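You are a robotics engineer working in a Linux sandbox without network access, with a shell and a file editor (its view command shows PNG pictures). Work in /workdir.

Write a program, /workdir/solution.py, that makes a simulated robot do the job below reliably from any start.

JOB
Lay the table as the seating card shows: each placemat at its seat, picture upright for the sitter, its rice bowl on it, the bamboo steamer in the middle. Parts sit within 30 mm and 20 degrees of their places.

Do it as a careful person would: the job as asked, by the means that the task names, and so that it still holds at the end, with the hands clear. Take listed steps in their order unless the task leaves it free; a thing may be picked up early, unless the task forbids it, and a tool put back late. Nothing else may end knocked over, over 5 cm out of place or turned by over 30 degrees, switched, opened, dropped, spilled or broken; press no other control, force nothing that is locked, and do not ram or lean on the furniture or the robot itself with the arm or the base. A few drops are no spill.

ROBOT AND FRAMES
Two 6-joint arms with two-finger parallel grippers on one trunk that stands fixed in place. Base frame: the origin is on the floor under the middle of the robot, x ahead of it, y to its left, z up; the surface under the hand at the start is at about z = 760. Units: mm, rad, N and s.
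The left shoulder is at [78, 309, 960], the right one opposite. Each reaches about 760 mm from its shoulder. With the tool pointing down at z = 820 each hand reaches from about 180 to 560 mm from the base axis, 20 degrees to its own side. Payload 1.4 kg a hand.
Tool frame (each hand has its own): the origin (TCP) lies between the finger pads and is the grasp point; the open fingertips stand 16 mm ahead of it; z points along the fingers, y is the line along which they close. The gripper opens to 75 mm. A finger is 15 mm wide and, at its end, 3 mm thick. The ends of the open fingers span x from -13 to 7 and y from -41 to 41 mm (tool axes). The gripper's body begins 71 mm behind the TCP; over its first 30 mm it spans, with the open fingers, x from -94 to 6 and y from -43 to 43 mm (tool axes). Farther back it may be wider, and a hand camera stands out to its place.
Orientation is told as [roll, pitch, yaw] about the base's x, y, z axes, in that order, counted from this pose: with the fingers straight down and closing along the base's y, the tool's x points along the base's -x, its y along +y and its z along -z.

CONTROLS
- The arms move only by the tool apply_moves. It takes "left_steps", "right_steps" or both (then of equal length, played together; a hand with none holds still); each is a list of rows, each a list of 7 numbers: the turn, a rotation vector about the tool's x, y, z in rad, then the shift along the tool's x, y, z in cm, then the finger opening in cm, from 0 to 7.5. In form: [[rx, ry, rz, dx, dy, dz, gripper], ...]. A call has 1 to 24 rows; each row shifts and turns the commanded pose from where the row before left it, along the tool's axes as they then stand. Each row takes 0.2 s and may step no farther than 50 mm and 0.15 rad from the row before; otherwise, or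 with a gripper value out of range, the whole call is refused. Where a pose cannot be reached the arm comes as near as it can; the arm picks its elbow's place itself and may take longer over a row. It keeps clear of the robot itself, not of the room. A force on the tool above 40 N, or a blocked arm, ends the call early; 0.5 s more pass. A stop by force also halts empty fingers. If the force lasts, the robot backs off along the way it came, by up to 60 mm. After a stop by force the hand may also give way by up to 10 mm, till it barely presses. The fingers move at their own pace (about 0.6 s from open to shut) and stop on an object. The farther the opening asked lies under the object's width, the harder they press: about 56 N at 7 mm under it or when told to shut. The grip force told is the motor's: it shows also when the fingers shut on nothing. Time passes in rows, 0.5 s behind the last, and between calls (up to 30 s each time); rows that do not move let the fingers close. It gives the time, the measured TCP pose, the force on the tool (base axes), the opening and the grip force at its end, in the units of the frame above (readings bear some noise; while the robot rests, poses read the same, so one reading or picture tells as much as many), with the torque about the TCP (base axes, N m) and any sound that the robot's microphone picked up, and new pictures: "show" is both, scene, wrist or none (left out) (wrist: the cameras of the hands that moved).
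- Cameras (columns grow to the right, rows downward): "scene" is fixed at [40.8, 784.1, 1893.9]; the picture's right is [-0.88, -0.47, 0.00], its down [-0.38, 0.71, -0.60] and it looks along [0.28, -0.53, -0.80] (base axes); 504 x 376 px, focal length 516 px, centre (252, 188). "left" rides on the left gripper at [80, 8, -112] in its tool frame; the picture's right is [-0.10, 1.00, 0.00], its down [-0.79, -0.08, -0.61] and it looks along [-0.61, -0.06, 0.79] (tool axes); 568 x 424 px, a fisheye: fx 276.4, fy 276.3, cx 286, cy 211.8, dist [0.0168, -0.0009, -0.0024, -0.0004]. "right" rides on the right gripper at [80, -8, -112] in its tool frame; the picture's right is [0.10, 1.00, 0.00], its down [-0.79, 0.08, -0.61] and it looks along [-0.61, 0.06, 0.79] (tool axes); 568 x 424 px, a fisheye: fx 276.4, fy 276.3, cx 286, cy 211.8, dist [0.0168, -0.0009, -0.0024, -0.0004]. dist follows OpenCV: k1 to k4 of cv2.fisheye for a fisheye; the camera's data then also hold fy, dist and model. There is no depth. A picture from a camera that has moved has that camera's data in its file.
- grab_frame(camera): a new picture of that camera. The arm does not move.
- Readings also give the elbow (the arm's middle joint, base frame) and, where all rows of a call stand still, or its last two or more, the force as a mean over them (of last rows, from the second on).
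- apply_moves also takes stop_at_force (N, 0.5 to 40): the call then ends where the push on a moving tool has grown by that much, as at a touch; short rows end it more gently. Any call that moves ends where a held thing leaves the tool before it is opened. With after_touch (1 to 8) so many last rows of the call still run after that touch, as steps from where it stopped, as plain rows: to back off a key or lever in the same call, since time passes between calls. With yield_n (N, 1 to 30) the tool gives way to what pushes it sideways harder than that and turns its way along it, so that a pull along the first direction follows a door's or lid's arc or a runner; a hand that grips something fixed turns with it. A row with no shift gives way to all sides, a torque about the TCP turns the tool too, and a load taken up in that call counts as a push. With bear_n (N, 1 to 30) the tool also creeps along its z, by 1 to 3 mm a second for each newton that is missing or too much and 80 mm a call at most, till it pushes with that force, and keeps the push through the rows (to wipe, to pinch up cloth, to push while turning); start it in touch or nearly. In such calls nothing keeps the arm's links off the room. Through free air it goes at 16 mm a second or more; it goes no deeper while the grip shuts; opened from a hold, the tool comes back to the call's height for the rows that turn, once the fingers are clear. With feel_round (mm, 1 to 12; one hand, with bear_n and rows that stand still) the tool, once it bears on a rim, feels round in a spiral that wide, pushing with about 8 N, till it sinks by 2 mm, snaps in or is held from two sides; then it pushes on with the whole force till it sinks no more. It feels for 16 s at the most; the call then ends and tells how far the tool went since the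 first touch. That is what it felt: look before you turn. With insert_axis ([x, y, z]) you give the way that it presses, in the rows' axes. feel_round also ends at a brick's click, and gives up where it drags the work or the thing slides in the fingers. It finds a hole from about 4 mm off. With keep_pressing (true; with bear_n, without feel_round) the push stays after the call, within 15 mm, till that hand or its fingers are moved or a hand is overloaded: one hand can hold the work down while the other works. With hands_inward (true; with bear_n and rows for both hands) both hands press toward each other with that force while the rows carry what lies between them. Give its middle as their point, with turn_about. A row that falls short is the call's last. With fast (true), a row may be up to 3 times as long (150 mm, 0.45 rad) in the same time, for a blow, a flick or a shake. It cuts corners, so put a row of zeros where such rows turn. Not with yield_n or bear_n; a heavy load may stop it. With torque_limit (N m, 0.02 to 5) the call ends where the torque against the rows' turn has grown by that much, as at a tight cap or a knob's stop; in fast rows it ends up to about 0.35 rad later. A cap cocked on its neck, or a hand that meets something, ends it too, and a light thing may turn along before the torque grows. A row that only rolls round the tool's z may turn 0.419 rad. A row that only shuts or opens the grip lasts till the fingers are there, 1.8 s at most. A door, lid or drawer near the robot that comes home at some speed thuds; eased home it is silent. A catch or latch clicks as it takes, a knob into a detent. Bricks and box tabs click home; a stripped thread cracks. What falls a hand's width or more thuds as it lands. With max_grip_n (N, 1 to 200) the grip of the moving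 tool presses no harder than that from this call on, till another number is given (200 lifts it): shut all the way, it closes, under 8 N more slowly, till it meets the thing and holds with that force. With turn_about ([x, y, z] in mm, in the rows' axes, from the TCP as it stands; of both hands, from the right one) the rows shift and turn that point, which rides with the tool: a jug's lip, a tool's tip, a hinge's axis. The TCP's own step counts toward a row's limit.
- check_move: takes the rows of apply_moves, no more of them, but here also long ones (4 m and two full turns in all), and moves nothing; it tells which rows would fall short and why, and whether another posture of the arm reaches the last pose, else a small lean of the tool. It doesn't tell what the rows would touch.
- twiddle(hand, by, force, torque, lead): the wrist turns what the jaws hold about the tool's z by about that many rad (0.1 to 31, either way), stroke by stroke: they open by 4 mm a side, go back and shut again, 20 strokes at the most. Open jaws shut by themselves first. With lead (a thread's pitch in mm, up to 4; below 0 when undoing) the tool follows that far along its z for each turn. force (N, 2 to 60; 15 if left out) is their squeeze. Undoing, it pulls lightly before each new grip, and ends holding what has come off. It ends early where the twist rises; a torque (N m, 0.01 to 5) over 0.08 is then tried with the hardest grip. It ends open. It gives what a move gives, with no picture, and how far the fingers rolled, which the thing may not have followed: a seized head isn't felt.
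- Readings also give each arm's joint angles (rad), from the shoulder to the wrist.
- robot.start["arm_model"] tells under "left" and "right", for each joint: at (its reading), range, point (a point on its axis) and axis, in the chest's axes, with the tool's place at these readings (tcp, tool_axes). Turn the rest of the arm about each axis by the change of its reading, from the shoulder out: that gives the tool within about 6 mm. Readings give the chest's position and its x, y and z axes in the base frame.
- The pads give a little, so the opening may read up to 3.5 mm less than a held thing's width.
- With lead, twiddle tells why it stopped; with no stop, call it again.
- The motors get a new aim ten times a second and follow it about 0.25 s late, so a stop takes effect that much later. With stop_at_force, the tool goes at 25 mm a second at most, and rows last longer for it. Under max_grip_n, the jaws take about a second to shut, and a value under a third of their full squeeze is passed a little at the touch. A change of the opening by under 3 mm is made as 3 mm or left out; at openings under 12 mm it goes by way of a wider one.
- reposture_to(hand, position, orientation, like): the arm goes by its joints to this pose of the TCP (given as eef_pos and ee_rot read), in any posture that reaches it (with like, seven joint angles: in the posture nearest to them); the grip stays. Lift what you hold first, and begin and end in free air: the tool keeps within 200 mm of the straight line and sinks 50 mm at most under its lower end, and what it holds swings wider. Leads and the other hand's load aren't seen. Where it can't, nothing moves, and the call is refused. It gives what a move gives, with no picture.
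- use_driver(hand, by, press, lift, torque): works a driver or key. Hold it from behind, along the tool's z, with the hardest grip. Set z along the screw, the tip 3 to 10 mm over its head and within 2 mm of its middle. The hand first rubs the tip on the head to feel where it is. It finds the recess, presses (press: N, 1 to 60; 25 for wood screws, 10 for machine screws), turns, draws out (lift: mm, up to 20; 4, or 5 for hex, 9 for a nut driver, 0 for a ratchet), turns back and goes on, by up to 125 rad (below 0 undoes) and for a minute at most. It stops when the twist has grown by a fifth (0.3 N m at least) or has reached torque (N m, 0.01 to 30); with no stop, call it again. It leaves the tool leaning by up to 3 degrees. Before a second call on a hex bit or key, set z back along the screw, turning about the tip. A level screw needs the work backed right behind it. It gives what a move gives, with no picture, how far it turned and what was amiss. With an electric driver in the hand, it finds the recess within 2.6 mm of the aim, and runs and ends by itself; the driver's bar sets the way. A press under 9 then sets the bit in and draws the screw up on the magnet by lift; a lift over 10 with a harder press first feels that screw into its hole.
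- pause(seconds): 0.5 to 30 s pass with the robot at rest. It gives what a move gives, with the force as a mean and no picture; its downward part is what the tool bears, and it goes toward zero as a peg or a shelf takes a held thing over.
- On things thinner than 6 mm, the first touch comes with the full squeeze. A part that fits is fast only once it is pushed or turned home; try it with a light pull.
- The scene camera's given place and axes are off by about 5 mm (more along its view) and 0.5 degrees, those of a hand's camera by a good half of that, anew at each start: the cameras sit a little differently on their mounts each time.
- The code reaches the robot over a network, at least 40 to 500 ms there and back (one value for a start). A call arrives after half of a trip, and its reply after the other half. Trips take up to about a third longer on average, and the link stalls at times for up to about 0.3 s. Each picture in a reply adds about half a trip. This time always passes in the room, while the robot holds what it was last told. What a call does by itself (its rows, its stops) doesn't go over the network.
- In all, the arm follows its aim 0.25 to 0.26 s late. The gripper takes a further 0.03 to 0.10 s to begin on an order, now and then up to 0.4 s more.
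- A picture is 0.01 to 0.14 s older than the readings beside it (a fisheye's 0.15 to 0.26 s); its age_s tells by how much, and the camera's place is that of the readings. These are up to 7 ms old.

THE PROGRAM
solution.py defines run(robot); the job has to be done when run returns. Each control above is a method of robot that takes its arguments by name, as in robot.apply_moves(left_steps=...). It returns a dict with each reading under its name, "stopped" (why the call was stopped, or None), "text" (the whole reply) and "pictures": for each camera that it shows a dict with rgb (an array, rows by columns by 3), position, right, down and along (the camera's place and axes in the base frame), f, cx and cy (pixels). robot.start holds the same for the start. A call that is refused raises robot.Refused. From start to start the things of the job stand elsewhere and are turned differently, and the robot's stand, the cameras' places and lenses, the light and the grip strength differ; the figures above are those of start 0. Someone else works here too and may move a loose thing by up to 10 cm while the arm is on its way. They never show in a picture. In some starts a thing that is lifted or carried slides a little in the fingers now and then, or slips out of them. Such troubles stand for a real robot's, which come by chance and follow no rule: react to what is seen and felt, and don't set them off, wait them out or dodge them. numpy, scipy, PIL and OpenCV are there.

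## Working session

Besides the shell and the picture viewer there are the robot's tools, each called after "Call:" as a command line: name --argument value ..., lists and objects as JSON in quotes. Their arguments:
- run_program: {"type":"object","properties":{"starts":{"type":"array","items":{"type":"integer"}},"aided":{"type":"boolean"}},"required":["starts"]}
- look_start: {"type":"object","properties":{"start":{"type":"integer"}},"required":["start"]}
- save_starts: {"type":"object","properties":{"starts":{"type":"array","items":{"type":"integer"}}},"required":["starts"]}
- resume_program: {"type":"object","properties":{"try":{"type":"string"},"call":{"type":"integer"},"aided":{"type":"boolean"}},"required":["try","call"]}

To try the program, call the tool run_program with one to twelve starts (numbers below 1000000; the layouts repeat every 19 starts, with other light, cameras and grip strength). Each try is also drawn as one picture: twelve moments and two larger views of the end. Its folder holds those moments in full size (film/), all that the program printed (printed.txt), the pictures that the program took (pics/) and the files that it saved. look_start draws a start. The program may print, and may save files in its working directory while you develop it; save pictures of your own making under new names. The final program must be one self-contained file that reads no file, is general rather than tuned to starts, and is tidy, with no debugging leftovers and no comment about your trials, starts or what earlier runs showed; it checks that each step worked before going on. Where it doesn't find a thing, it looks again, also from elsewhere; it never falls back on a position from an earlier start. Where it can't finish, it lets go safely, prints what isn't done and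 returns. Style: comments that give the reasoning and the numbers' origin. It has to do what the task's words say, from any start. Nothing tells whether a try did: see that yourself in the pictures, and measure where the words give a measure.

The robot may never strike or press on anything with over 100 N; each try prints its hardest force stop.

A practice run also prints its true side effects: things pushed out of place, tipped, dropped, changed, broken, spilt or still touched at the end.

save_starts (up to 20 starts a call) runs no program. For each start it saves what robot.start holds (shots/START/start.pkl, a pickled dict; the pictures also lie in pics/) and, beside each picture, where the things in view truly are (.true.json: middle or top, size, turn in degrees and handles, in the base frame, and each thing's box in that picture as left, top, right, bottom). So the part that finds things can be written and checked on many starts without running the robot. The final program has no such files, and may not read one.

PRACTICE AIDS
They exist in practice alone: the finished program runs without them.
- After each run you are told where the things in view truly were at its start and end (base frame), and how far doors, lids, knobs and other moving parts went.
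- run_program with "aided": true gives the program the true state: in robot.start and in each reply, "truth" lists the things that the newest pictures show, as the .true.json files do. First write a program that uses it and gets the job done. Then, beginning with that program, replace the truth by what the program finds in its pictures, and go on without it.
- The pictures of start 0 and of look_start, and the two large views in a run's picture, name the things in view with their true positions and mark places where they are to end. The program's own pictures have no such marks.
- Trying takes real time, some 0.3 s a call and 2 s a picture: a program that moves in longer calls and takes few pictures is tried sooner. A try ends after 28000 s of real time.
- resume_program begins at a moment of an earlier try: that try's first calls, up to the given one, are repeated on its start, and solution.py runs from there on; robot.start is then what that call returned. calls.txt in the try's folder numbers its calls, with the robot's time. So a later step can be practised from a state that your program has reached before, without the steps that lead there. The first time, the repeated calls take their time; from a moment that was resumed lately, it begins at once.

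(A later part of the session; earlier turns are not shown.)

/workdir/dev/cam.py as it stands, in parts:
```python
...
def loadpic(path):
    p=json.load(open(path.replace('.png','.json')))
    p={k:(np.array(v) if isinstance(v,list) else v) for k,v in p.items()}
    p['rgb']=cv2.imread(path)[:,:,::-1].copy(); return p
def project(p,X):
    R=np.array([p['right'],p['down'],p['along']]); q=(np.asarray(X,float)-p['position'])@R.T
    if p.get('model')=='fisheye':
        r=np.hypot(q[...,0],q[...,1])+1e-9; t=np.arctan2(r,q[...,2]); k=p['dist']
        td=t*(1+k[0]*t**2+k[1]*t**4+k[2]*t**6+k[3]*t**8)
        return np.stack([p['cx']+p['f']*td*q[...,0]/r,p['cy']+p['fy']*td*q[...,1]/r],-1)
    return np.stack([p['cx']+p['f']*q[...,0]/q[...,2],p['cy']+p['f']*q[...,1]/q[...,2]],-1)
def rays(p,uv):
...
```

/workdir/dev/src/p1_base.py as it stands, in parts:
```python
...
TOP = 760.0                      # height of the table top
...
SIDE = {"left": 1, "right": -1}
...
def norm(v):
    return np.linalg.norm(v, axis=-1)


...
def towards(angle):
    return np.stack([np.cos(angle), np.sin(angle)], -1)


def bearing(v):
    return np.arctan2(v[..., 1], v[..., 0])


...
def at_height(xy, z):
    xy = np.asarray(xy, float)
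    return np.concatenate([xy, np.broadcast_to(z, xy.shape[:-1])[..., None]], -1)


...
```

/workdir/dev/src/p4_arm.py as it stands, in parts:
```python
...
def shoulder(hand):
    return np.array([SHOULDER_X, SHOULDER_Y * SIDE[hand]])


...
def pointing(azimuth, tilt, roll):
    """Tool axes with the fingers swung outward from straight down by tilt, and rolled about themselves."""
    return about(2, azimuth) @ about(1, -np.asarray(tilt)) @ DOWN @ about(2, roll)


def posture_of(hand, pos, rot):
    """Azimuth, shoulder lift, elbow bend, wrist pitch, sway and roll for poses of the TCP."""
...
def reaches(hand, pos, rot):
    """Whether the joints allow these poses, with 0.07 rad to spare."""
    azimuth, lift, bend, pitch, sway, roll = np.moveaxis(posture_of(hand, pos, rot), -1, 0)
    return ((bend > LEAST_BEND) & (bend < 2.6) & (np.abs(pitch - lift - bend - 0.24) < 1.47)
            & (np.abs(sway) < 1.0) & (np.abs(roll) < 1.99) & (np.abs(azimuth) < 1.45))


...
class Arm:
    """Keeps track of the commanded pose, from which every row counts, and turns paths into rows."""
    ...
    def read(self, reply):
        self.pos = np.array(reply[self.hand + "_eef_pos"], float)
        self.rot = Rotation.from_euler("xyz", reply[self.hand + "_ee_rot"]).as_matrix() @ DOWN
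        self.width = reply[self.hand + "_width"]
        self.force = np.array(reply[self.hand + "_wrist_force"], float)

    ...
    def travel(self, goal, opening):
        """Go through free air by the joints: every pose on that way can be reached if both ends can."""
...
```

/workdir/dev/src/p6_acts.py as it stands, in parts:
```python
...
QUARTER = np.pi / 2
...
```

View /workdir/runs/018_start1/pics/000_scene.png

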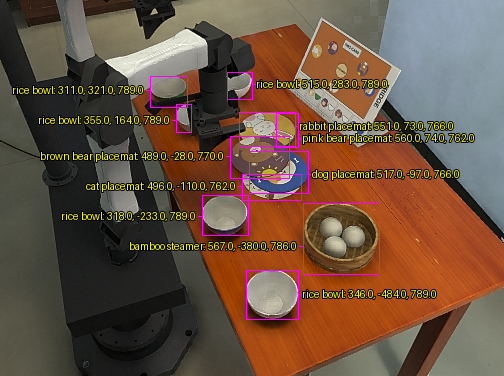

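```bash
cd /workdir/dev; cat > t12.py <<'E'
from cam import *
import glob
p=loadpic('../runs/003_start0/pics/004_right.png')
# undistort around the card
uv=np.array([300.,85]); c=rays(p,uv); up=np.array([0,0,1.]); r=np.cross(c,up); r/=np.linalg.norm(r); d=np.cross(c,r)
X,Y=np.meshgrid(np.linspace(-.58,.58,1400),np.linspace(-.38,.38,917))
P=p['position']+300*(c+X[...,None]*r+Y[...,None]*d)
q=project(p,P).astype(np.float32)
cv2.imwrite('a.png',cv2.remap(p['rgb'],q[...,0],q[...,1],cv2.INTER_CUBIC)[:,:,::-1])
E
python t12.py
```

```text
(no output)
```

View /workdir/dev/a.png

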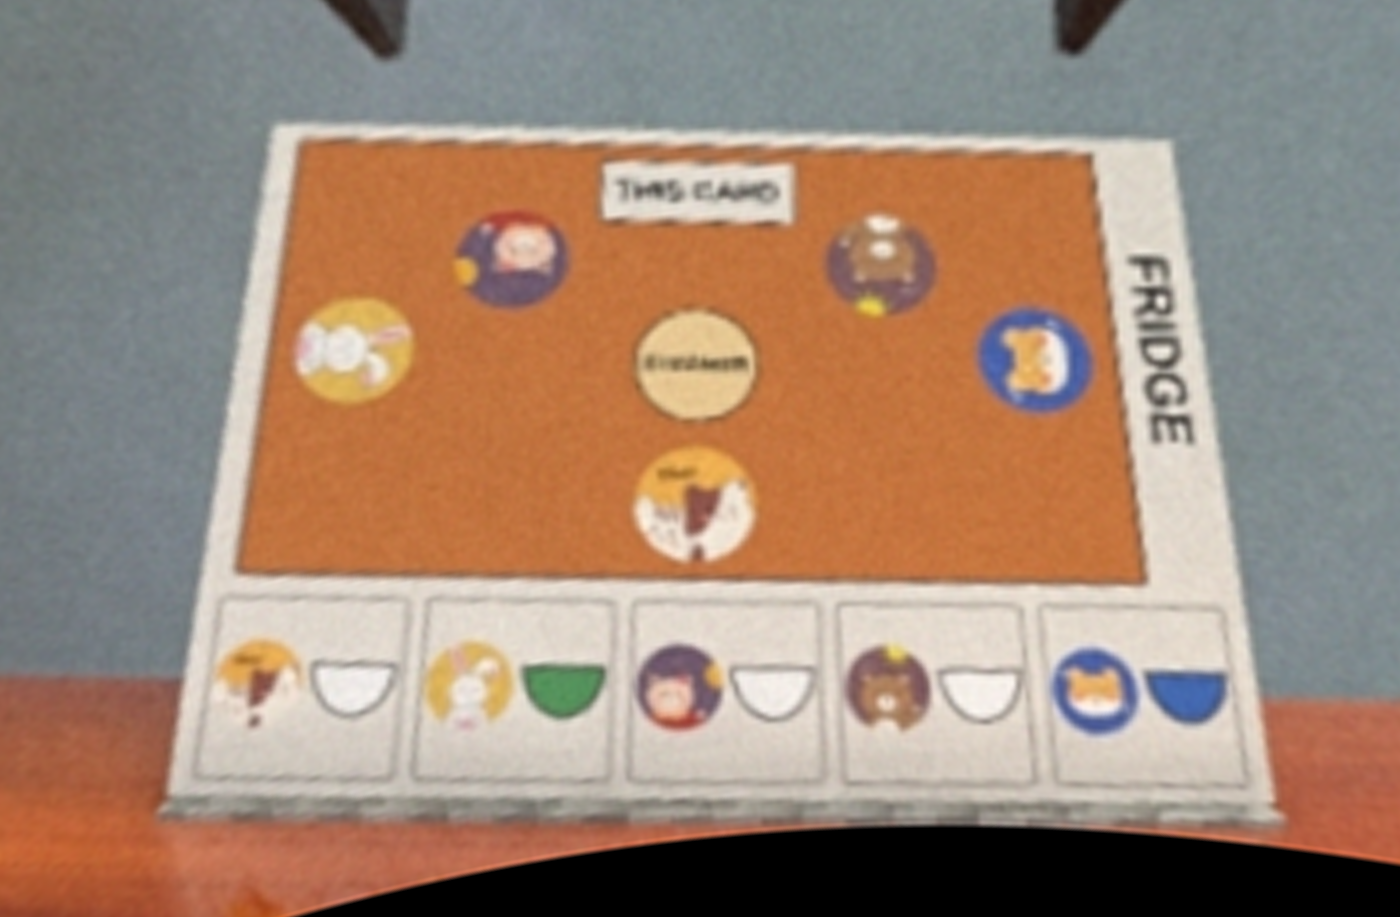

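```bash
cd /workdir/dev; cat > src/p7_look.py <<'E'
# ---------------------------------------------------------------- looking

CAMERA = np.array([80.0, 0.0, -112.0])     # the camera's place in tool axes
FREE_VIEW = 0.22                           # the fingers leave the view free around this angle off their axis


def look_pose(hand, xy):
    """A pose from which the camera sees xy from 330 mm above the table, clear of the fingers."""
    far, azimuth = norm(xy - shoulder(hand)), np.clip(bearing(xy - shoulder(hand)), -1.2, 1.2)
    for out in np.arange(np.clip(far - 100, 170, 350), 150, -15):
        rot = pointing(azimuth, max(np.arctan2(far - out, 330) - FREE_VIEW, 0.03), 0.0)
        pos = at_height(shoulder(hand) + out * towards(azimuth), TOP + 330) - rot @ CAMERA
        if reaches(hand, pos, rot):
            break
    return pos, rot


def card_pose(hand, face, distance):
    """A pose from which the camera looks nearly level at a point on the card's face."""
    azimuth, dip = bearing(face[:2] - shoulder(hand)), 0.25
    rot = pointing(azimuth, QUARTER - dip - FREE_VIEW, 0.0)
    return face - distance * at_height(np.cos(dip) * towards(azimuth), -np.sin(dip)) - rot @ CAMERA, rot


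def rest_pose(hand):
    return look_pose(hand, shoulder(hand) + 330 * towards(0.3 * SIDE[hand]))


E
cat > e1.py <<'E'
def DBG(*a): print(*a)
import pickle
def run(robot):
    arms={h:Arm(robot,h) for h in SIDE}; out=[]
    def snap(h,tag):
        r=robot.grab_frame(camera=h); p=dict(r['pictures'][h]); p['rgb']=cv2.imencode('.png',p['rgb'])[1]
        out.append(dict(tag=tag,hand=h,pic=p,truth=r.get('truth'),pos=r[h+'_eef_pos'],rot=r[h+'_ee_rot']))
    arms['right'].travel(rest_pose('right'),75)
    for h in ('left','right'):
        s=SIDE[h]; a=arms[h]
        for tag,xy in (('far',(700,0)),('near',(330,60*s)),('end',(520,450*s))):
            a.travel(look_pose(h,np.array(xy,float)),75); snap(h,tag)
            if tag=='far' and h=='right':
                pose=card_pose(h,np.array([770,0,870.]),350); print(pose[0],reaches(h,*pose)); a.travel(pose,75); snap(h,'card')
        a.travel(rest_pose(h),75); snap(h,'rest')
    pickle.dump(out,open('survey.pkl','wb'))
E
cat src/p1_base.py src/p2_view.py src/p4_arm.py src/p5_scene.py src/p6_acts.py src/p7_look.py e1.py > ../solution.py
```

```text
(no output)
```

Call:
run_program --starts '[0,1,2,3]' --aided true

```text
start 0: the program crashed; ended at 6 s after 3 calls; force stops 0; side effects: none; picture: runs/019_start0/film.png
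truly, at the start (base frame, mm): cat placemat middle [504.0, -119.0, 762.0], turned -24.0 degrees; rice bowl middle [340.0, 219.0, 789.0], turned 6.0 degrees; rabbit placemat middle [545.0, 67.0, 766.0], turned -154.0 degrees; rice bowl middle [321.0, 381.0, 789.0], turned 170.0 degrees; pink bear placemat middle [553.0, 69.0, 762.0], turned 91.0 degrees; rice bowl middle [559.0, 307.0, 789.0], turned 80.0 degrees; brown bear placemat middle [491.0, -38.0, 770.0], turned -162.0 degrees; rice bowl middle [360.0, -523.0, 789.0], turned -78.0 degrees; dog placemat middle [524.0, -104.0, 766.0], turned 51.0 degrees; rice bowl middle [326.0, -239.0, 789.0], turned -92.0 degrees; bamboo steamer middle [590.0, -387.0, 786.0], turned 72.0 degrees
truly, at the end (base frame, mm): cat placemat middle [504.0, -119.0, 762.0], turned -24.0 degrees; rice bowl middle [340.0, 219.0, 789.0], turned 6.0 degrees; rabbit placemat middle [545.0, 67.0, 766.0], turned -154.0 degrees; rice bowl middle [321.0, 381.0, 789.0], turned 170.0 degrees; pink bear placemat middle [553.0, 69.0, 762.0], turned 91.0 degrees; rice bowl middle [559.0, 307.0, 789.0], turned 80.0 degrees; brown bear placemat middle [491.0, -38.0, 770.0], turned -162.0 degrees; rice bowl middle [360.0, -523.0, 789.0], turned -78.0 degrees; dog placemat middle [524.0, -104.0, 766.0], turned 51.0 degrees; rice bowl middle [326.0, -239.0, 789.0], turned -92.0 degrees; bamboo steamer middle [590.0, -387.0, 786.0], turned 72.0 degrees; seating card middle [824.0, -24.0, 874.0], turned -85.0 degrees
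Traceback (most recent call last):
  File "solution.py", line 766, in run
    a.travel(look_pose(h,np.array(xy,float)),75); snap(h,tag)
                                                  ~~~~^^^^^^^
  File "solution.py", line 761, in snap
    out.append(dict(tag=tag,hand=h,pic=p,truth=r.get('truth'),pos=r[h+'_eef_pos'],rot=r[h+'_ee_rot']))
                                                                  ~^^^^^^^^^^^^^^
KeyError: 'left_eef_pos'

start 1: the program crashed; ended at 6 s after 3 calls; force stops 0; side effects: none; picture: runs/019_start1/film.png
truly, at the start (base frame, mm): cat placemat middle [496.0, -110.0, 762.0], turned -28.0 degrees; rice bowl middle [355.0, 164.0, 789.0], turned 174.0 degrees; rabbit placemat middle [551.0, 73.0, 766.0], turned -158.0 degrees; rice bowl middle [311.0, 321.0, 789.0], turned 84.0 degrees; pink bear placemat middle [560.0, 74.0, 762.0], turned 87.0 degrees; rice bowl middle [515.0, 283.0, 789.0], turned 41.0 degrees; brown bear placemat middle [489.0, -28.0, 770.0], turned -166.0 degrees; rice bowl middle [346.0, -484.0, 789.0], turned -51.0 degrees; dog placemat middle [517.0, -97.0, 766.0], turned 47.0 degrees; rice bowl middle [318.0, -233.0, 789.0], turned -88.0 degrees; bamboo steamer middle [567.0, -380.0, 786.0], turned -37.0 degrees
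truly, at the end (base frame, mm): cat placemat middle [496.0, -110.0, 762.0], turned -28.0 degrees; rice bowl middle [355.0, 164.0, 789.0], turned 174.0 degrees; rabbit placemat middle [551.0, 73.0, 766.0], turned -158.0 degrees; rice bowl middle [311.0, 321.0, 789.0], turned 84.0 degrees; pink bear placemat middle [560.0, 74.0, 762.0], turned 87.0 degrees; rice bowl middle [515.0, 283.0, 789.0], turned 41.0 degrees; brown bear placemat middle [489.0, -28.0, 770.0], turned -166.0 degrees; rice bowl middle [346.0, -484.0, 789.0], turned -51.0 degrees; dog placemat middle [517.0, -97.0, 766.0], turned 47.0 degrees; rice bowl middle [318.0, -233.0, 789.0], turned -88.0 degrees; bamboo steamer middle [567.0, -380.0, 786.0], turned -37.0 degrees; seating card middle [796.0, 96.0, 874.0], turned -76.0 degrees
Traceback (most recent call last):
  File "solution.py", line 766, in run
    a.travel(look_pose(h,np.array(xy,float)),75); snap(h,tag)
                                                  ~~~~^^^^^^^
  File "solution.py", line 761, in snap
    out.append(dict(tag=tag,hand=h,pic=p,truth=r.get('truth'),pos=r[h+'_eef_pos'],rot=r[h+'_ee_rot']))
                                                                  ~^^^^^^^^^^^^^^
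KeyError: 'left_eef_pos'

start 2: the program crashed; ended at 5 s after 3 calls; force stops 0; side effects: none; picture: runs/019_start2/film.png
truly, at the start (base frame, mm): cat placemat middle [505.0, -114.0, 762.0], turned -18.0 degrees; rice bowl middle [320.0, 211.0, 789.0], turned -109.0 degrees; rabbit placemat middle [527.0, 75.0, 766.0], turned -148.0 degrees; rice bowl middle [353.0, 378.0, 789.0], turned 166.0 degrees; pink bear placemat middle [536.0, 77.0, 762.0], turned 97.0 degrees; rice bowl middle [546.0, 325.0, 789.0], turned -88.0 degrees; brown bear placemat middle [484.0, -35.0, 770.0], turned -156.0 degrees; rice bowl middle [376.0, -467.0, 789.0], turned -16.0 degrees; dog placemat middle [524.0, -98.0, 766.0], turned 57.0 degrees; rice bowl middle [313.0, -235.0, 789.0], turned -7.0 degrees; bamboo steamer middle [589.0, -389.0, 786.0], turned -50.0 degrees
truly, at the end (base frame, mm): cat placemat middle [505.0, -114.0, 762.0], turned -18.0 degrees; rice bowl middle [320.0, 211.0, 789.0], turned -109.0 degrees; rabbit placemat middle [527.0, 75.0, 766.0], turned -148.0 degrees; rice bowl middle [353.0, 378.0, 789.0], turned 166.0 degrees; pink bear placemat middle [536.0, 77.0, 762.0], turned 97.0 degrees; rice bowl middle [546.0, 325.0, 789.0], turned -88.0 degrees; brown bear placemat middle [484.0, -35.0, 770.0], turned -156.0 degrees; rice bowl middle [376.0, -467.0, 789.0], turned -16.0 degrees; dog placemat middle [524.0, -98.0, 766.0], turned 57.0 degrees; rice bowl middle [313.0, -235.0, 789.0], turned -7.0 degrees; bamboo steamer middle [589.0, -389.0, 786.0], turned -50.0 degrees; seating card middle [791.0, 41.0, 874.0], turned -77.0 degrees
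Traceback (most recent call last):
  File "solution.py", line 766, in run
    a.travel(look_pose(h,np.array(xy,float)),75); snap(h,tag)
                                                  ~~~~^^^^^^^
  File "solution.py", line 761, in snap
    out.append(dict(tag=tag,hand=h,pic=p,truth=r.get('truth'),pos=r[h+'_eef_pos'],rot=r[h+'_ee_rot']))
                                                                  ~^^^^^^^^^^^^^^
KeyError: 'left_eef_pos'

start 3: the program crashed; ended at 5 s after 3 calls; force stops 0; side effects: none; picture: runs/019_start3/film.png
truly, at the start (base frame, mm): cat placemat middle [474.0, -163.0, 762.0], turned -23.0 degrees; rice bowl middle [258.0, 190.0, 789.0], turned 66.0 degrees; rabbit placemat middle [513.0, 23.0, 766.0], turned -153.0 degrees; rice bowl middle [273.0, 350.0, 789.0], turned 100.0 degrees; pink bear placemat middle [522.0, 25.0, 762.0], turned 92.0 degrees; rice bowl middle [492.0, 275.0, 789.0], turned -89.0 degrees; brown bear placemat middle [460.0, -83.0, 770.0], turned -161.0 degrees; rice bowl middle [258.0, -485.0, 789.0], turned 34.0 degrees; dog placemat middle [494.0, -149.0, 766.0], turned 52.0 degrees; rice bowl middle [263.0, -238.0, 789.0], turned 5.0 degrees; bamboo steamer middle [491.0, -403.0, 786.0], turned -154.0 degrees
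truly, at the end (base frame, mm): cat placemat middle [474.0, -163.0, 762.0], turned -23.0 degrees; rice bowl middle [258.0, 190.0, 789.0], turned 66.0 degrees; rabbit placemat middle [513.0, 23.0, 766.0], turned -153.0 degrees; rice bowl middle [273.0, 350.0, 789.0], turned 100.0 degrees; pink bear placemat middle [522.0, 25.0, 762.0], turned 92.0 degrees; rice bowl middle [492.0, 275.0, 789.0], turned -89.0 degrees; brown bear placemat middle [460.0, -83.0, 770.0], turned -161.0 degrees; rice bowl middle [258.0, -485.0, 789.0], turned 34.0 degrees; dog placemat middle [494.0, -149.0, 766.0], turned 52.0 degrees; rice bowl middle [263.0, -238.0, 789.0], turned 5.0 degrees; bamboo steamer middle [491.0, -403.0, 786.0], turned -154.0 degrees; seating card middle [769.0, -125.0, 874.0], turned -89.0 degrees
Traceback (most recent call last):
  File "solution.py", line 766, in run
    a.travel(look_pose(h,np.array(xy,float)),75); snap(h,tag)
                                                  ~~~~^^^^^^^
  File "solution.py", line 761, in snap
    out.append(dict(tag=tag,hand=h,pic=p,truth=r.get('truth'),pos=r[h+'_eef_pos'],rot=r[h+'_ee_rot']))
                                                                  ~^^^^^^^^^^^^^^
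KeyError: 'left_eef_pos'
```

```bash
ls /workdir/runs/019*
```

```text
/workdir/runs/019_start0:
calls.txt
film
film.png
pics
printed.txt
solution.py

/workdir/runs/019_start1:
calls.txt
film
film.png
pics
printed.txt
solution.py

/workdir/runs/019_start2:
calls.txt
film
film.png
pics
printed.txt
solution.py

/workdir/runs/019_start3:
calls.txt
film
film.png
pics
printed.txt
solution.py
```

```bash
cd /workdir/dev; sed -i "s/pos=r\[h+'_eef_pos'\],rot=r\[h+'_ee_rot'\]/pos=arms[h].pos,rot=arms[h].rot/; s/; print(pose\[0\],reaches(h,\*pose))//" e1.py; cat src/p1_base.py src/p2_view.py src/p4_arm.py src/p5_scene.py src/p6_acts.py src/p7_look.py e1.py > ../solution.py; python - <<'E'
exec(open('/workdir/solution.py').read())
print(card_pose('right',np.array([770,0,870.]),350)[0],reaches('right',*card_pose('right',np.array([770,0,870.]),350)))
for xy in ((700,0),(330,-60),(520,-450),(250,-250),(740,-280)): p=look_pose('right',np.array(xy,float)); print(xy,p[0].round(),reaches('right',*p),posture_of('right',*p).round(2))
E
```

```text
[582.97710773 -79.0237573  977.19358483] True
(700, 0) [ 494.  -96. 1043.] True [ 0.44  0.46  0.83  2.54 -0.    0.  ]
(330, -60) [321. -68. 984.] True [0.73 0.41 1.07 3.07 0.   0.  ]
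(520, -450) [ 463. -432. 1000.] True [-0.32  0.59  0.73  2.9   0.   -0.  ]
(250, -250) [ 305. -236.  980.] True [0.26 0.07 1.51 3.11 0.   0.  ]
(740, -280) [ 537. -286. 1038.] True [ 0.03  0.49  0.79  2.58  0.   -0.  ]
```

Call:
run_program --starts '[1,2,4,5,8,10,12,15,16,18]' --aided true

```text
start 1: the program ran to its end; ended at 26 s after 19 calls; force stops 0; side effects: none; picture: runs/020_start1/film.png
truly, at the start (base frame, mm): cat placemat middle [496.0, -110.0, 762.0], turned -28.0 degrees; rice bowl middle [355.0, 164.0, 789.0], turned 174.0 degrees; rabbit placemat middle [551.0, 73.0, 766.0], turned -158.0 degrees; rice bowl middle [311.0, 321.0, 789.0], turned 84.0 degrees; pink bear placemat middle [560.0, 74.0, 762.0], turned 87.0 degrees; rice bowl middle [515.0, 283.0, 789.0], turned 41.0 degrees; brown bear placemat middle [489.0, -28.0, 770.0], turned -166.0 degrees; rice bowl middle [346.0, -484.0, 789.0], turned -51.0 degrees; dog placemat middle [517.0, -97.0, 766.0], turned 47.0 degrees; rice bowl middle [318.0, -233.0, 789.0], turned -88.0 degrees; bamboo steamer middle [567.0, -380.0, 786.0], turned -37.0 degrees
truly, at the end (base frame, mm): cat placemat middle [496.0, -110.0, 762.0], turned -28.0 degrees; rice bowl middle [355.0, 164.0, 789.0], turned 174.0 degrees; rabbit placemat middle [551.0, 73.0, 766.0], turned -158.0 degrees; rice bowl middle [311.0, 321.0, 789.0], turned 84.0 degrees; pink bear placemat middle [560.0, 74.0, 762.0], turned 87.0 degrees; rice bowl middle [515.0, 283.0, 789.0], turned 41.0 degrees; brown bear placemat middle [489.0, -28.0, 770.0], turned -166.0 degrees; rice bowl middle [346.0, -484.0, 789.0], turned -51.0 degrees; dog placemat middle [517.0, -97.0, 766.0], turned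 47.0 degrees; rice bowl middle [318.0, -233.0, 789.0], turned -88.0 degrees; bamboo steamer middle [567.0, -380.0, 786.0], turned -37.0 degrees

start 2: the program ran to its end; ended at 24 s after 19 calls; force stops 0; side effects: none; picture: runs/020_start2/film.png
truly, at the start (base frame, mm): cat placemat middle [505.0, -114.0, 762.0], turned -18.0 degrees; rice bowl middle [320.0, 211.0, 789.0], turned -109.0 degrees; rabbit placemat middle [527.0, 75.0, 766.0], turned -148.0 degrees; rice bowl middle [353.0, 378.0, 789.0], turned 166.0 degrees; pink bear placemat middle [536.0, 77.0, 762.0], turned 97.0 degrees; rice bowl middle [546.0, 325.0, 789.0], turned -88.0 degrees; brown bear placemat middle [484.0, -35.0, 770.0], turned -156.0 degrees; rice bowl middle [376.0, -467.0, 789.0], turned -16.0 degrees; dog placemat middle [524.0, -98.0, 766.0], turned 57.0 degrees; rice bowl middle [313.0, -235.0, 789.0], turned -7.0 degrees; bamboo steamer middle [589.0, -389.0, 786.0], turned -50.0 degrees
truly, at the end (base frame, mm): cat placemat middle [505.0, -114.0, 762.0], turned -18.0 degrees; rice bowl middle [320.0, 211.0, 789.0], turned -109.0 degrees; rabbit placemat middle [527.0, 75.0, 766.0], turned -148.0 degrees; rice bowl middle [353.0, 378.0, 789.0], turned 166.0 degrees; pink bear placemat middle [536.0, 77.0, 762.0], turned 97.0 degrees; rice bowl middle [546.0, 325.0, 789.0], turned -88.0 degrees; brown bear placemat middle [484.0, -35.0, 770.0], turned -156.0 degrees; rice bowl middle [376.0, -467.0, 789.0], turned -16.0 degrees; dog placemat middle [524.0, -98.0, 766.0], turned 57.0 degrees; rice bowl middle [313.0, -235.0, 789.0], turned -7.0 degrees; bamboo steamer middle [589.0, -389.0, 786.0], turned -50.0 degrees

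start 4: the program ran to its end; ended at 24 s after 19 calls; force stops 0; side effects: none; picture: runs/020_start4/film.png
truly, at the start (base frame, mm): cat placemat middle [502.0, -114.0, 762.0], turned -27.0 degrees; rice bowl middle [295.0, 177.0, 789.0], turned 64.0 degrees; rabbit placemat middle [554.0, 69.0, 766.0], turned -157.0 degrees; rice bowl middle [317.0, 403.0, 789.0], turned -98.0 degrees; pink bear placemat middle [563.0, 70.0, 762.0], turned 88.0 degrees; rice bowl middle [505.0, 273.0, 789.0], turned 176.0 degrees; brown bear placemat middle [493.0, -33.0, 770.0], turned -165.0 degrees; rice bowl middle [352.0, -477.0, 789.0], turned -166.0 degrees; dog placemat middle [523.0, -101.0, 766.0], turned 48.0 degrees; rice bowl middle [321.0, -243.0, 789.0], turned -91.0 degrees; bamboo steamer middle [576.0, -343.0, 786.0], turned 172.0 degrees
truly, at the end (base frame, mm): cat placemat middle [502.0, -114.0, 762.0], turned -27.0 degrees; rice bowl middle [295.0, 177.0, 789.0], turned 64.0 degrees; rabbit placemat middle [554.0, 69.0, 766.0], turned -157.0 degrees; rice bowl middle [317.0, 403.0, 789.0], turned -98.0 degrees; pink bear placemat middle [563.0, 70.0, 762.0], turned 88.0 degrees; rice bowl middle [505.0, 273.0, 789.0], turned 176.0 degrees; brown bear placemat middle [493.0, -33.0, 770.0], turned -165.0 degrees; rice bowl middle [352.0, -477.0, 789.0], turned -166.0 degrees; dog placemat middle [523.0, -101.0, 766.0], turned 48.0 degrees; rice bowl middle [321.0, -243.0, 789.0], turned -91.0 degrees; bamboo steamer middle [576.0, -343.0, 786.0], turned 172.0 degrees

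start 5: the program ran to its end; ended at 32 s after 19 calls; force stops 0; side effects: none; picture: runs/020_start5/film.png
truly, at the start (base frame, mm): cat placemat middle [431.0, -40.0, 762.0], turned -35.0 degrees; rice bowl middle [249.0, 238.0, 789.0], turned 7.0 degrees; rabbit placemat middle [509.0, 134.0, 766.0], turned -165.0 degrees; rice bowl middle [302.0, 436.0, 789.0], turned -124.0 degrees; pink bear placemat middle [518.0, 134.0, 762.0], turned 80.0 degrees; rice bowl middle [479.0, 362.0, 789.0], turned -78.0 degrees; brown bear placemat middle [434.0, 42.0, 770.0], turned -173.0 degrees; rice bowl middle [300.0, -442.0, 789.0], turned -109.0 degrees; dog placemat middle [454.0, -30.0, 766.0], turned 40.0 degrees; rice bowl middle [268.0, -254.0, 789.0], turned -20.0 degrees; bamboo steamer middle [514.0, -339.0, 786.0], turned 137.0 degrees; seating card middle [707.0, -14.0, 874.0], turned -93.0 degrees
truly, at the end (base frame, mm): cat placemat middle [431.0, -40.0, 762.0], turned -35.0 degrees; rice bowl middle [249.0, 238.0, 789.0], turned 7.0 degrees; rabbit placemat middle [509.0, 134.0, 766.0], turned -165.0 degrees; rice bowl middle [302.0, 436.0, 789.0], turned -124.0 degrees; pink bear placemat middle [518.0, 134.0, 762.0], turned 80.0 degrees; rice bowl middle [479.0, 362.0, 789.0], turned -78.0 degrees; brown bear placemat middle [434.0, 42.0, 770.0], turned -173.0 degrees; rice bowl middle [300.0, -442.0, 789.0], turned -109.0 degrees; dog placemat middle [454.0, -30.0, 766.0], turned 40.0 degrees; rice bowl middle [268.0, -254.0, 789.0], turned -20.0 degrees; bamboo steamer middle [514.0, -339.0, 786.0], turned 137.0 degrees

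start 8: the program ran to its end; ended at 31 s after 19 calls; force stops 0; side effects: none; picture: runs/020_start8/film.png
truly, at the start (base frame, mm): cat placemat middle [453.0, -28.0, 762.0], turned -39.0 degrees; rice bowl middle [276.0, 197.0, 789.0], turned 53.0 degrees; rabbit placemat middle [540.0, 142.0, 766.0], turned -169.0 degrees; rice bowl middle [278.0, 382.0, 789.0], turned 54.0 degrees; pink bear placemat middle [549.0, 141.0, 762.0], turned 76.0 degrees; rice bowl middle [494.0, 363.0, 789.0], turned -4.0 degrees; brown bear placemat middle [460.0, 54.0, 770.0], turned -177.0 degrees; rice bowl middle [313.0, -473.0, 789.0], turned 118.0 degrees; dog placemat middle [476.0, -19.0, 766.0], turned 36.0 degrees; rice bowl middle [287.0, -245.0, 789.0], turned 115.0 degrees; bamboo steamer middle [550.0, -336.0, 786.0], turned 130.0 degrees
truly, at the end (base frame, mm): cat placemat middle [453.0, -28.0, 762.0], turned -39.0 degrees; rice bowl middle [276.0, 197.0, 789.0], turned 53.0 degrees; rabbit placemat middle [540.0, 142.0, 766.0], turned -169.0 degrees; rice bowl middle [278.0, 382.0, 789.0], turned 54.0 degrees; pink bear placemat middle [549.0, 141.0, 762.0], turned 76.0 degrees; rice bowl middle [494.0, 363.0, 789.0], turned -4.0 degrees; brown bear placemat middle [460.0, 54.0, 770.0], turned -177.0 degrees; rice bowl middle [313.0, -473.0, 789.0], turned 118.0 degrees; dog placemat middle [476.0, -19.0, 766.0], turned 36.0 degrees; rice bowl middle [287.0, -245.0, 789.0], turned 115.0 degrees; bamboo steamer middle [550.0, -336.0, 786.0], turned 130.0 degrees

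start 10: the program ran to its end; ended at 27 s after 19 calls; force stops 0; side effects: none; picture: runs/020_start10/film.png
truly, at the start (base frame, mm): cat placemat middle [504.0, -110.0, 762.0], turned -20.0 degrees; rice bowl middle [267.0, 176.0, 789.0], turned -82.0 degrees; rabbit placemat middle [532.0, 79.0, 766.0], turned -150.0 degrees; rice bowl middle [266.0, 371.0, 789.0], turned -37.0 degrees; pink bear placemat middle [541.0, 81.0, 762.0], turned 95.0 degrees; rice bowl middle [494.0, 301.0, 789.0], turned -95.0 degrees; brown bear placemat middle [485.0, -30.0, 770.0], turned -158.0 degrees; rice bowl middle [264.0, -513.0, 789.0], turned -104.0 degrees; dog placemat middle [523.0, -94.0, 766.0], turned 55.0 degrees; rice bowl middle [270.0, -301.0, 789.0], turned 121.0 degrees; bamboo steamer middle [512.0, -362.0, 786.0], turned 144.0 degrees
truly, at the end (base frame, mm): cat placemat middle [504.0, -110.0, 762.0], turned -20.0 degrees; rice bowl middle [267.0, 176.0, 789.0], turned -82.0 degrees; rabbit placemat middle [532.0, 79.0, 766.0], turned -150.0 degrees; rice bowl middle [266.0, 371.0, 789.0], turned -37.0 degrees; pink bear placemat middle [541.0, 81.0, 762.0], turned 95.0 degrees; rice bowl middle [494.0, 301.0, 789.0], turned -95.0 degrees; brown bear placemat middle [485.0, -30.0, 770.0], turned -158.0 degrees; rice bowl middle [264.0, -513.0, 789.0], turned -104.0 degrees; dog placemat middle [523.0, -94.0, 766.0], turned 55.0 degrees; rice bowl middle [270.0, -301.0, 789.0], turned 121.0 degrees; bamboo steamer middle [512.0, -362.0, 786.0], turned 144.0 degrees

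start 12: the program ran to its end; ended at 25 s after 19 calls; force stops 0; side effects: none; picture: runs/020_start12/film.png
truly, at the start (base frame, mm): cat placemat middle [442.0, -167.0, 762.0], turned -30.0 degrees; rice bowl middle [266.0, 167.0, 789.0], turned -26.0 degrees; rabbit placemat middle [502.0, 14.0, 766.0], turned -160.0 degrees; rice bowl middle [309.0, 369.0, 789.0], turned -87.0 degrees; pink bear placemat middle [511.0, 15.0, 762.0], turned 85.0 degrees; rice bowl middle [509.0, 232.0, 789.0], turned 157.0 degrees; brown bear placemat middle [437.0, -85.0, 770.0], turned -168.0 degrees; rice bowl middle [275.0, -548.0, 789.0], turned 143.0 degrees; dog placemat middle [463.0, -154.0, 766.0], turned 45.0 degrees; rice bowl middle [261.0, -271.0, 789.0], turned 79.0 degrees; bamboo steamer middle [512.0, -414.0, 786.0], turned 109.0 degrees
truly, at the end (base frame, mm): cat placemat middle [442.0, -167.0, 762.0], turned -30.0 degrees; rice bowl middle [266.0, 167.0, 789.0], turned -26.0 degrees; rabbit placemat middle [502.0, 14.0, 766.0], turned -160.0 degrees; rice bowl middle [309.0, 369.0, 789.0], turned -87.0 degrees; pink bear placemat middle [511.0, 15.0, 762.0], turned 85.0 degrees; rice bowl middle [509.0, 232.0, 789.0], turned 157.0 degrees; brown bear placemat middle [437.0, -85.0, 770.0], turned -168.0 degrees; rice bowl middle [275.0, -548.0, 789.0], turned 143.0 degrees; dog placemat middle [463.0, -154.0, 766.0], turned 45.0 degrees; rice bowl middle [261.0, -271.0, 789.0], turned 79.0 degrees; bamboo steamer middle [512.0, -414.0, 786.0], turned 109.0 degrees

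start 15: the program ran to its end; ended at 27 s after 19 calls; force stops 0; side effects: none; picture: runs/020_start15/film.png
truly, at the start (base frame, mm): cat placemat middle [492.0, -117.0, 762.0], turned -30.0 degrees; rice bowl middle [317.0, 156.0, 789.0], turned -7.0 degrees; rabbit placemat middle [552.0, 64.0, 766.0], turned -160.0 degrees; rice bowl middle [311.0, 320.0, 789.0], turned 96.0 degrees; pink bear placemat middle [561.0, 65.0, 762.0], turned 85.0 degrees; rice bowl middle [472.0, 262.0, 789.0], turned -93.0 degrees; brown bear placemat middle [487.0, -35.0, 770.0], turned -168.0 degrees; rice bowl middle [385.0, -467.0, 789.0], turned -89.0 degrees; dog placemat middle [513.0, -104.0, 766.0], turned 45.0 degrees; rice bowl middle [306.0, -242.0, 789.0], turned -76.0 degrees; bamboo steamer middle [567.0, -337.0, 786.0], turned 91.0 degrees
truly, at the end (base frame, mm): cat placemat middle [492.0, -117.0, 762.0], turned -30.0 degrees; rice bowl middle [317.0, 156.0, 789.0], turned -7.0 degrees; rabbit placemat middle [552.0, 64.0, 766.0], turned -160.0 degrees; rice bowl middle [311.0, 320.0, 789.0], turned 96.0 degrees; pink bear placemat middle [561.0, 65.0, 762.0], turned 85.0 degrees; rice bowl middle [472.0, 262.0, 789.0], turned -93.0 degrees; brown bear placemat middle [487.0, -35.0, 770.0], turned -168.0 degrees; rice bowl middle [385.0, -467.0, 789.0], turned -89.0 degrees; dog placemat middle [513.0, -104.0, 766.0], turned 45.0 degrees; rice bowl middle [306.0, -242.0, 789.0], turned -76.0 degrees; bamboo steamer middle [567.0, -337.0, 786.0], turned 91.0 degrees

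start 16: the program ran to its end; ended at 25 s after 19 calls; force stops 0; side effects: none; picture: runs/020_start16/film.png
truly, at the start (base frame, mm): cat placemat middle [438.0, -112.0, 762.0], turned -18.0 degrees; rice bowl middle [259.0, 187.0, 789.0], turned -176.0 degrees; rabbit placemat middle [460.0, 77.0, 766.0], turned -148.0 degrees; rice bowl middle [254.0, 398.0, 789.0], turned 140.0 degrees; pink bear placemat middle [468.0, 80.0, 762.0], turned 97.0 degrees; rice bowl middle [459.0, 338.0, 789.0], turned 164.0 degrees; brown bear placemat middle [416.0, -33.0, 770.0], turned -156.0 degrees; rice bowl middle [364.0, -535.0, 789.0], turned -170.0 degrees; dog placemat middle [456.0, -96.0, 766.0], turned 57.0 degrees; rice bowl middle [255.0, -256.0, 789.0], turned -95.0 degrees; bamboo steamer middle [499.0, -340.0, 786.0], turned 173.0 degrees
truly, at the end (base frame, mm): cat placemat middle [438.0, -112.0, 762.0], turned -18.0 degrees; rice bowl middle [259.0, 187.0, 789.0], turned -176.0 degrees; rabbit placemat middle [460.0, 77.0, 766.0], turned -148.0 degrees; rice bowl middle [254.0, 398.0, 789.0], turned 140.0 degrees; pink bear placemat middle [468.0, 80.0, 762.0], turned 97.0 degrees; rice bowl middle [459.0, 338.0, 789.0], turned 164.0 degrees; brown bear placemat middle [416.0, -33.0, 770.0], turned -156.0 degrees; rice bowl middle [364.0, -535.0, 789.0], turned -170.0 degrees; dog placemat middle [456.0, -96.0, 766.0], turned 57.0 degrees; rice bowl middle [255.0, -256.0, 789.0], turned -95.0 degrees; bamboo steamer middle [499.0, -340.0, 786.0], turned 173.0 degrees

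start 18: the program ran to its end; ended at 27 s after 19 calls; force stops 0; side effects: none; picture: runs/020_start18/film.png
truly, at the start (base frame, mm): cat placemat middle [453.0, 18.0, 762.0], turned -41.0 degrees; rice bowl middle [257.0, 245.0, 789.0], turned 116.0 degrees; rabbit placemat middle [545.0, 185.0, 766.0], turned -171.0 degrees; rice bowl middle [280.0, 454.0, 789.0], turned -76.0 degrees; pink bear placemat middle [554.0, 184.0, 762.0], turned 74.0 degrees; rice bowl middle [481.0, 383.0, 789.0], turned -175.0 degrees; brown bear placemat middle [463.0, 100.0, 770.0], turned -179.0 degrees; rice bowl middle [318.0, -408.0, 789.0], turned -164.0 degrees; dog placemat middle [476.0, 26.0, 766.0], turned 34.0 degrees; rice bowl middle [311.0, -249.0, 789.0], turned -99.0 degrees; bamboo steamer middle [518.0, -301.0, 786.0], turned 83.0 degrees
truly, at the end (base frame, mm): cat placemat middle [453.0, 18.0, 762.0], turned -41.0 degrees; rice bowl middle [257.0, 245.0, 789.0], turned 116.0 degrees; rabbit placemat middle [545.0, 185.0, 766.0], turned -171.0 degrees; rice bowl middle [280.0, 454.0, 789.0], turned -76.0 degrees; pink bear placemat middle [554.0, 184.0, 762.0], turned 74.0 degrees; rice bowl middle [481.0, 383.0, 789.0], turned -175.0 degrees; brown bear placemat middle [463.0, 100.0, 770.0], turned -179.0 degrees; rice bowl middle [318.0, -408.0, 789.0], turned -164.0 degrees; dog placemat middle [476.0, 26.0, 766.0], turned 34.0 degrees; rice bowl middle [311.0, -249.0, 789.0], turned -99.0 degrees; bamboo steamer middle [518.0, -301.0, 786.0], turned 83.0 degrees
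```

```bash
ls /workdir/runs/020_start1
```

```text
calls.txt
film
film.png
pics
printed.txt
solution.py
survey.pkl
```

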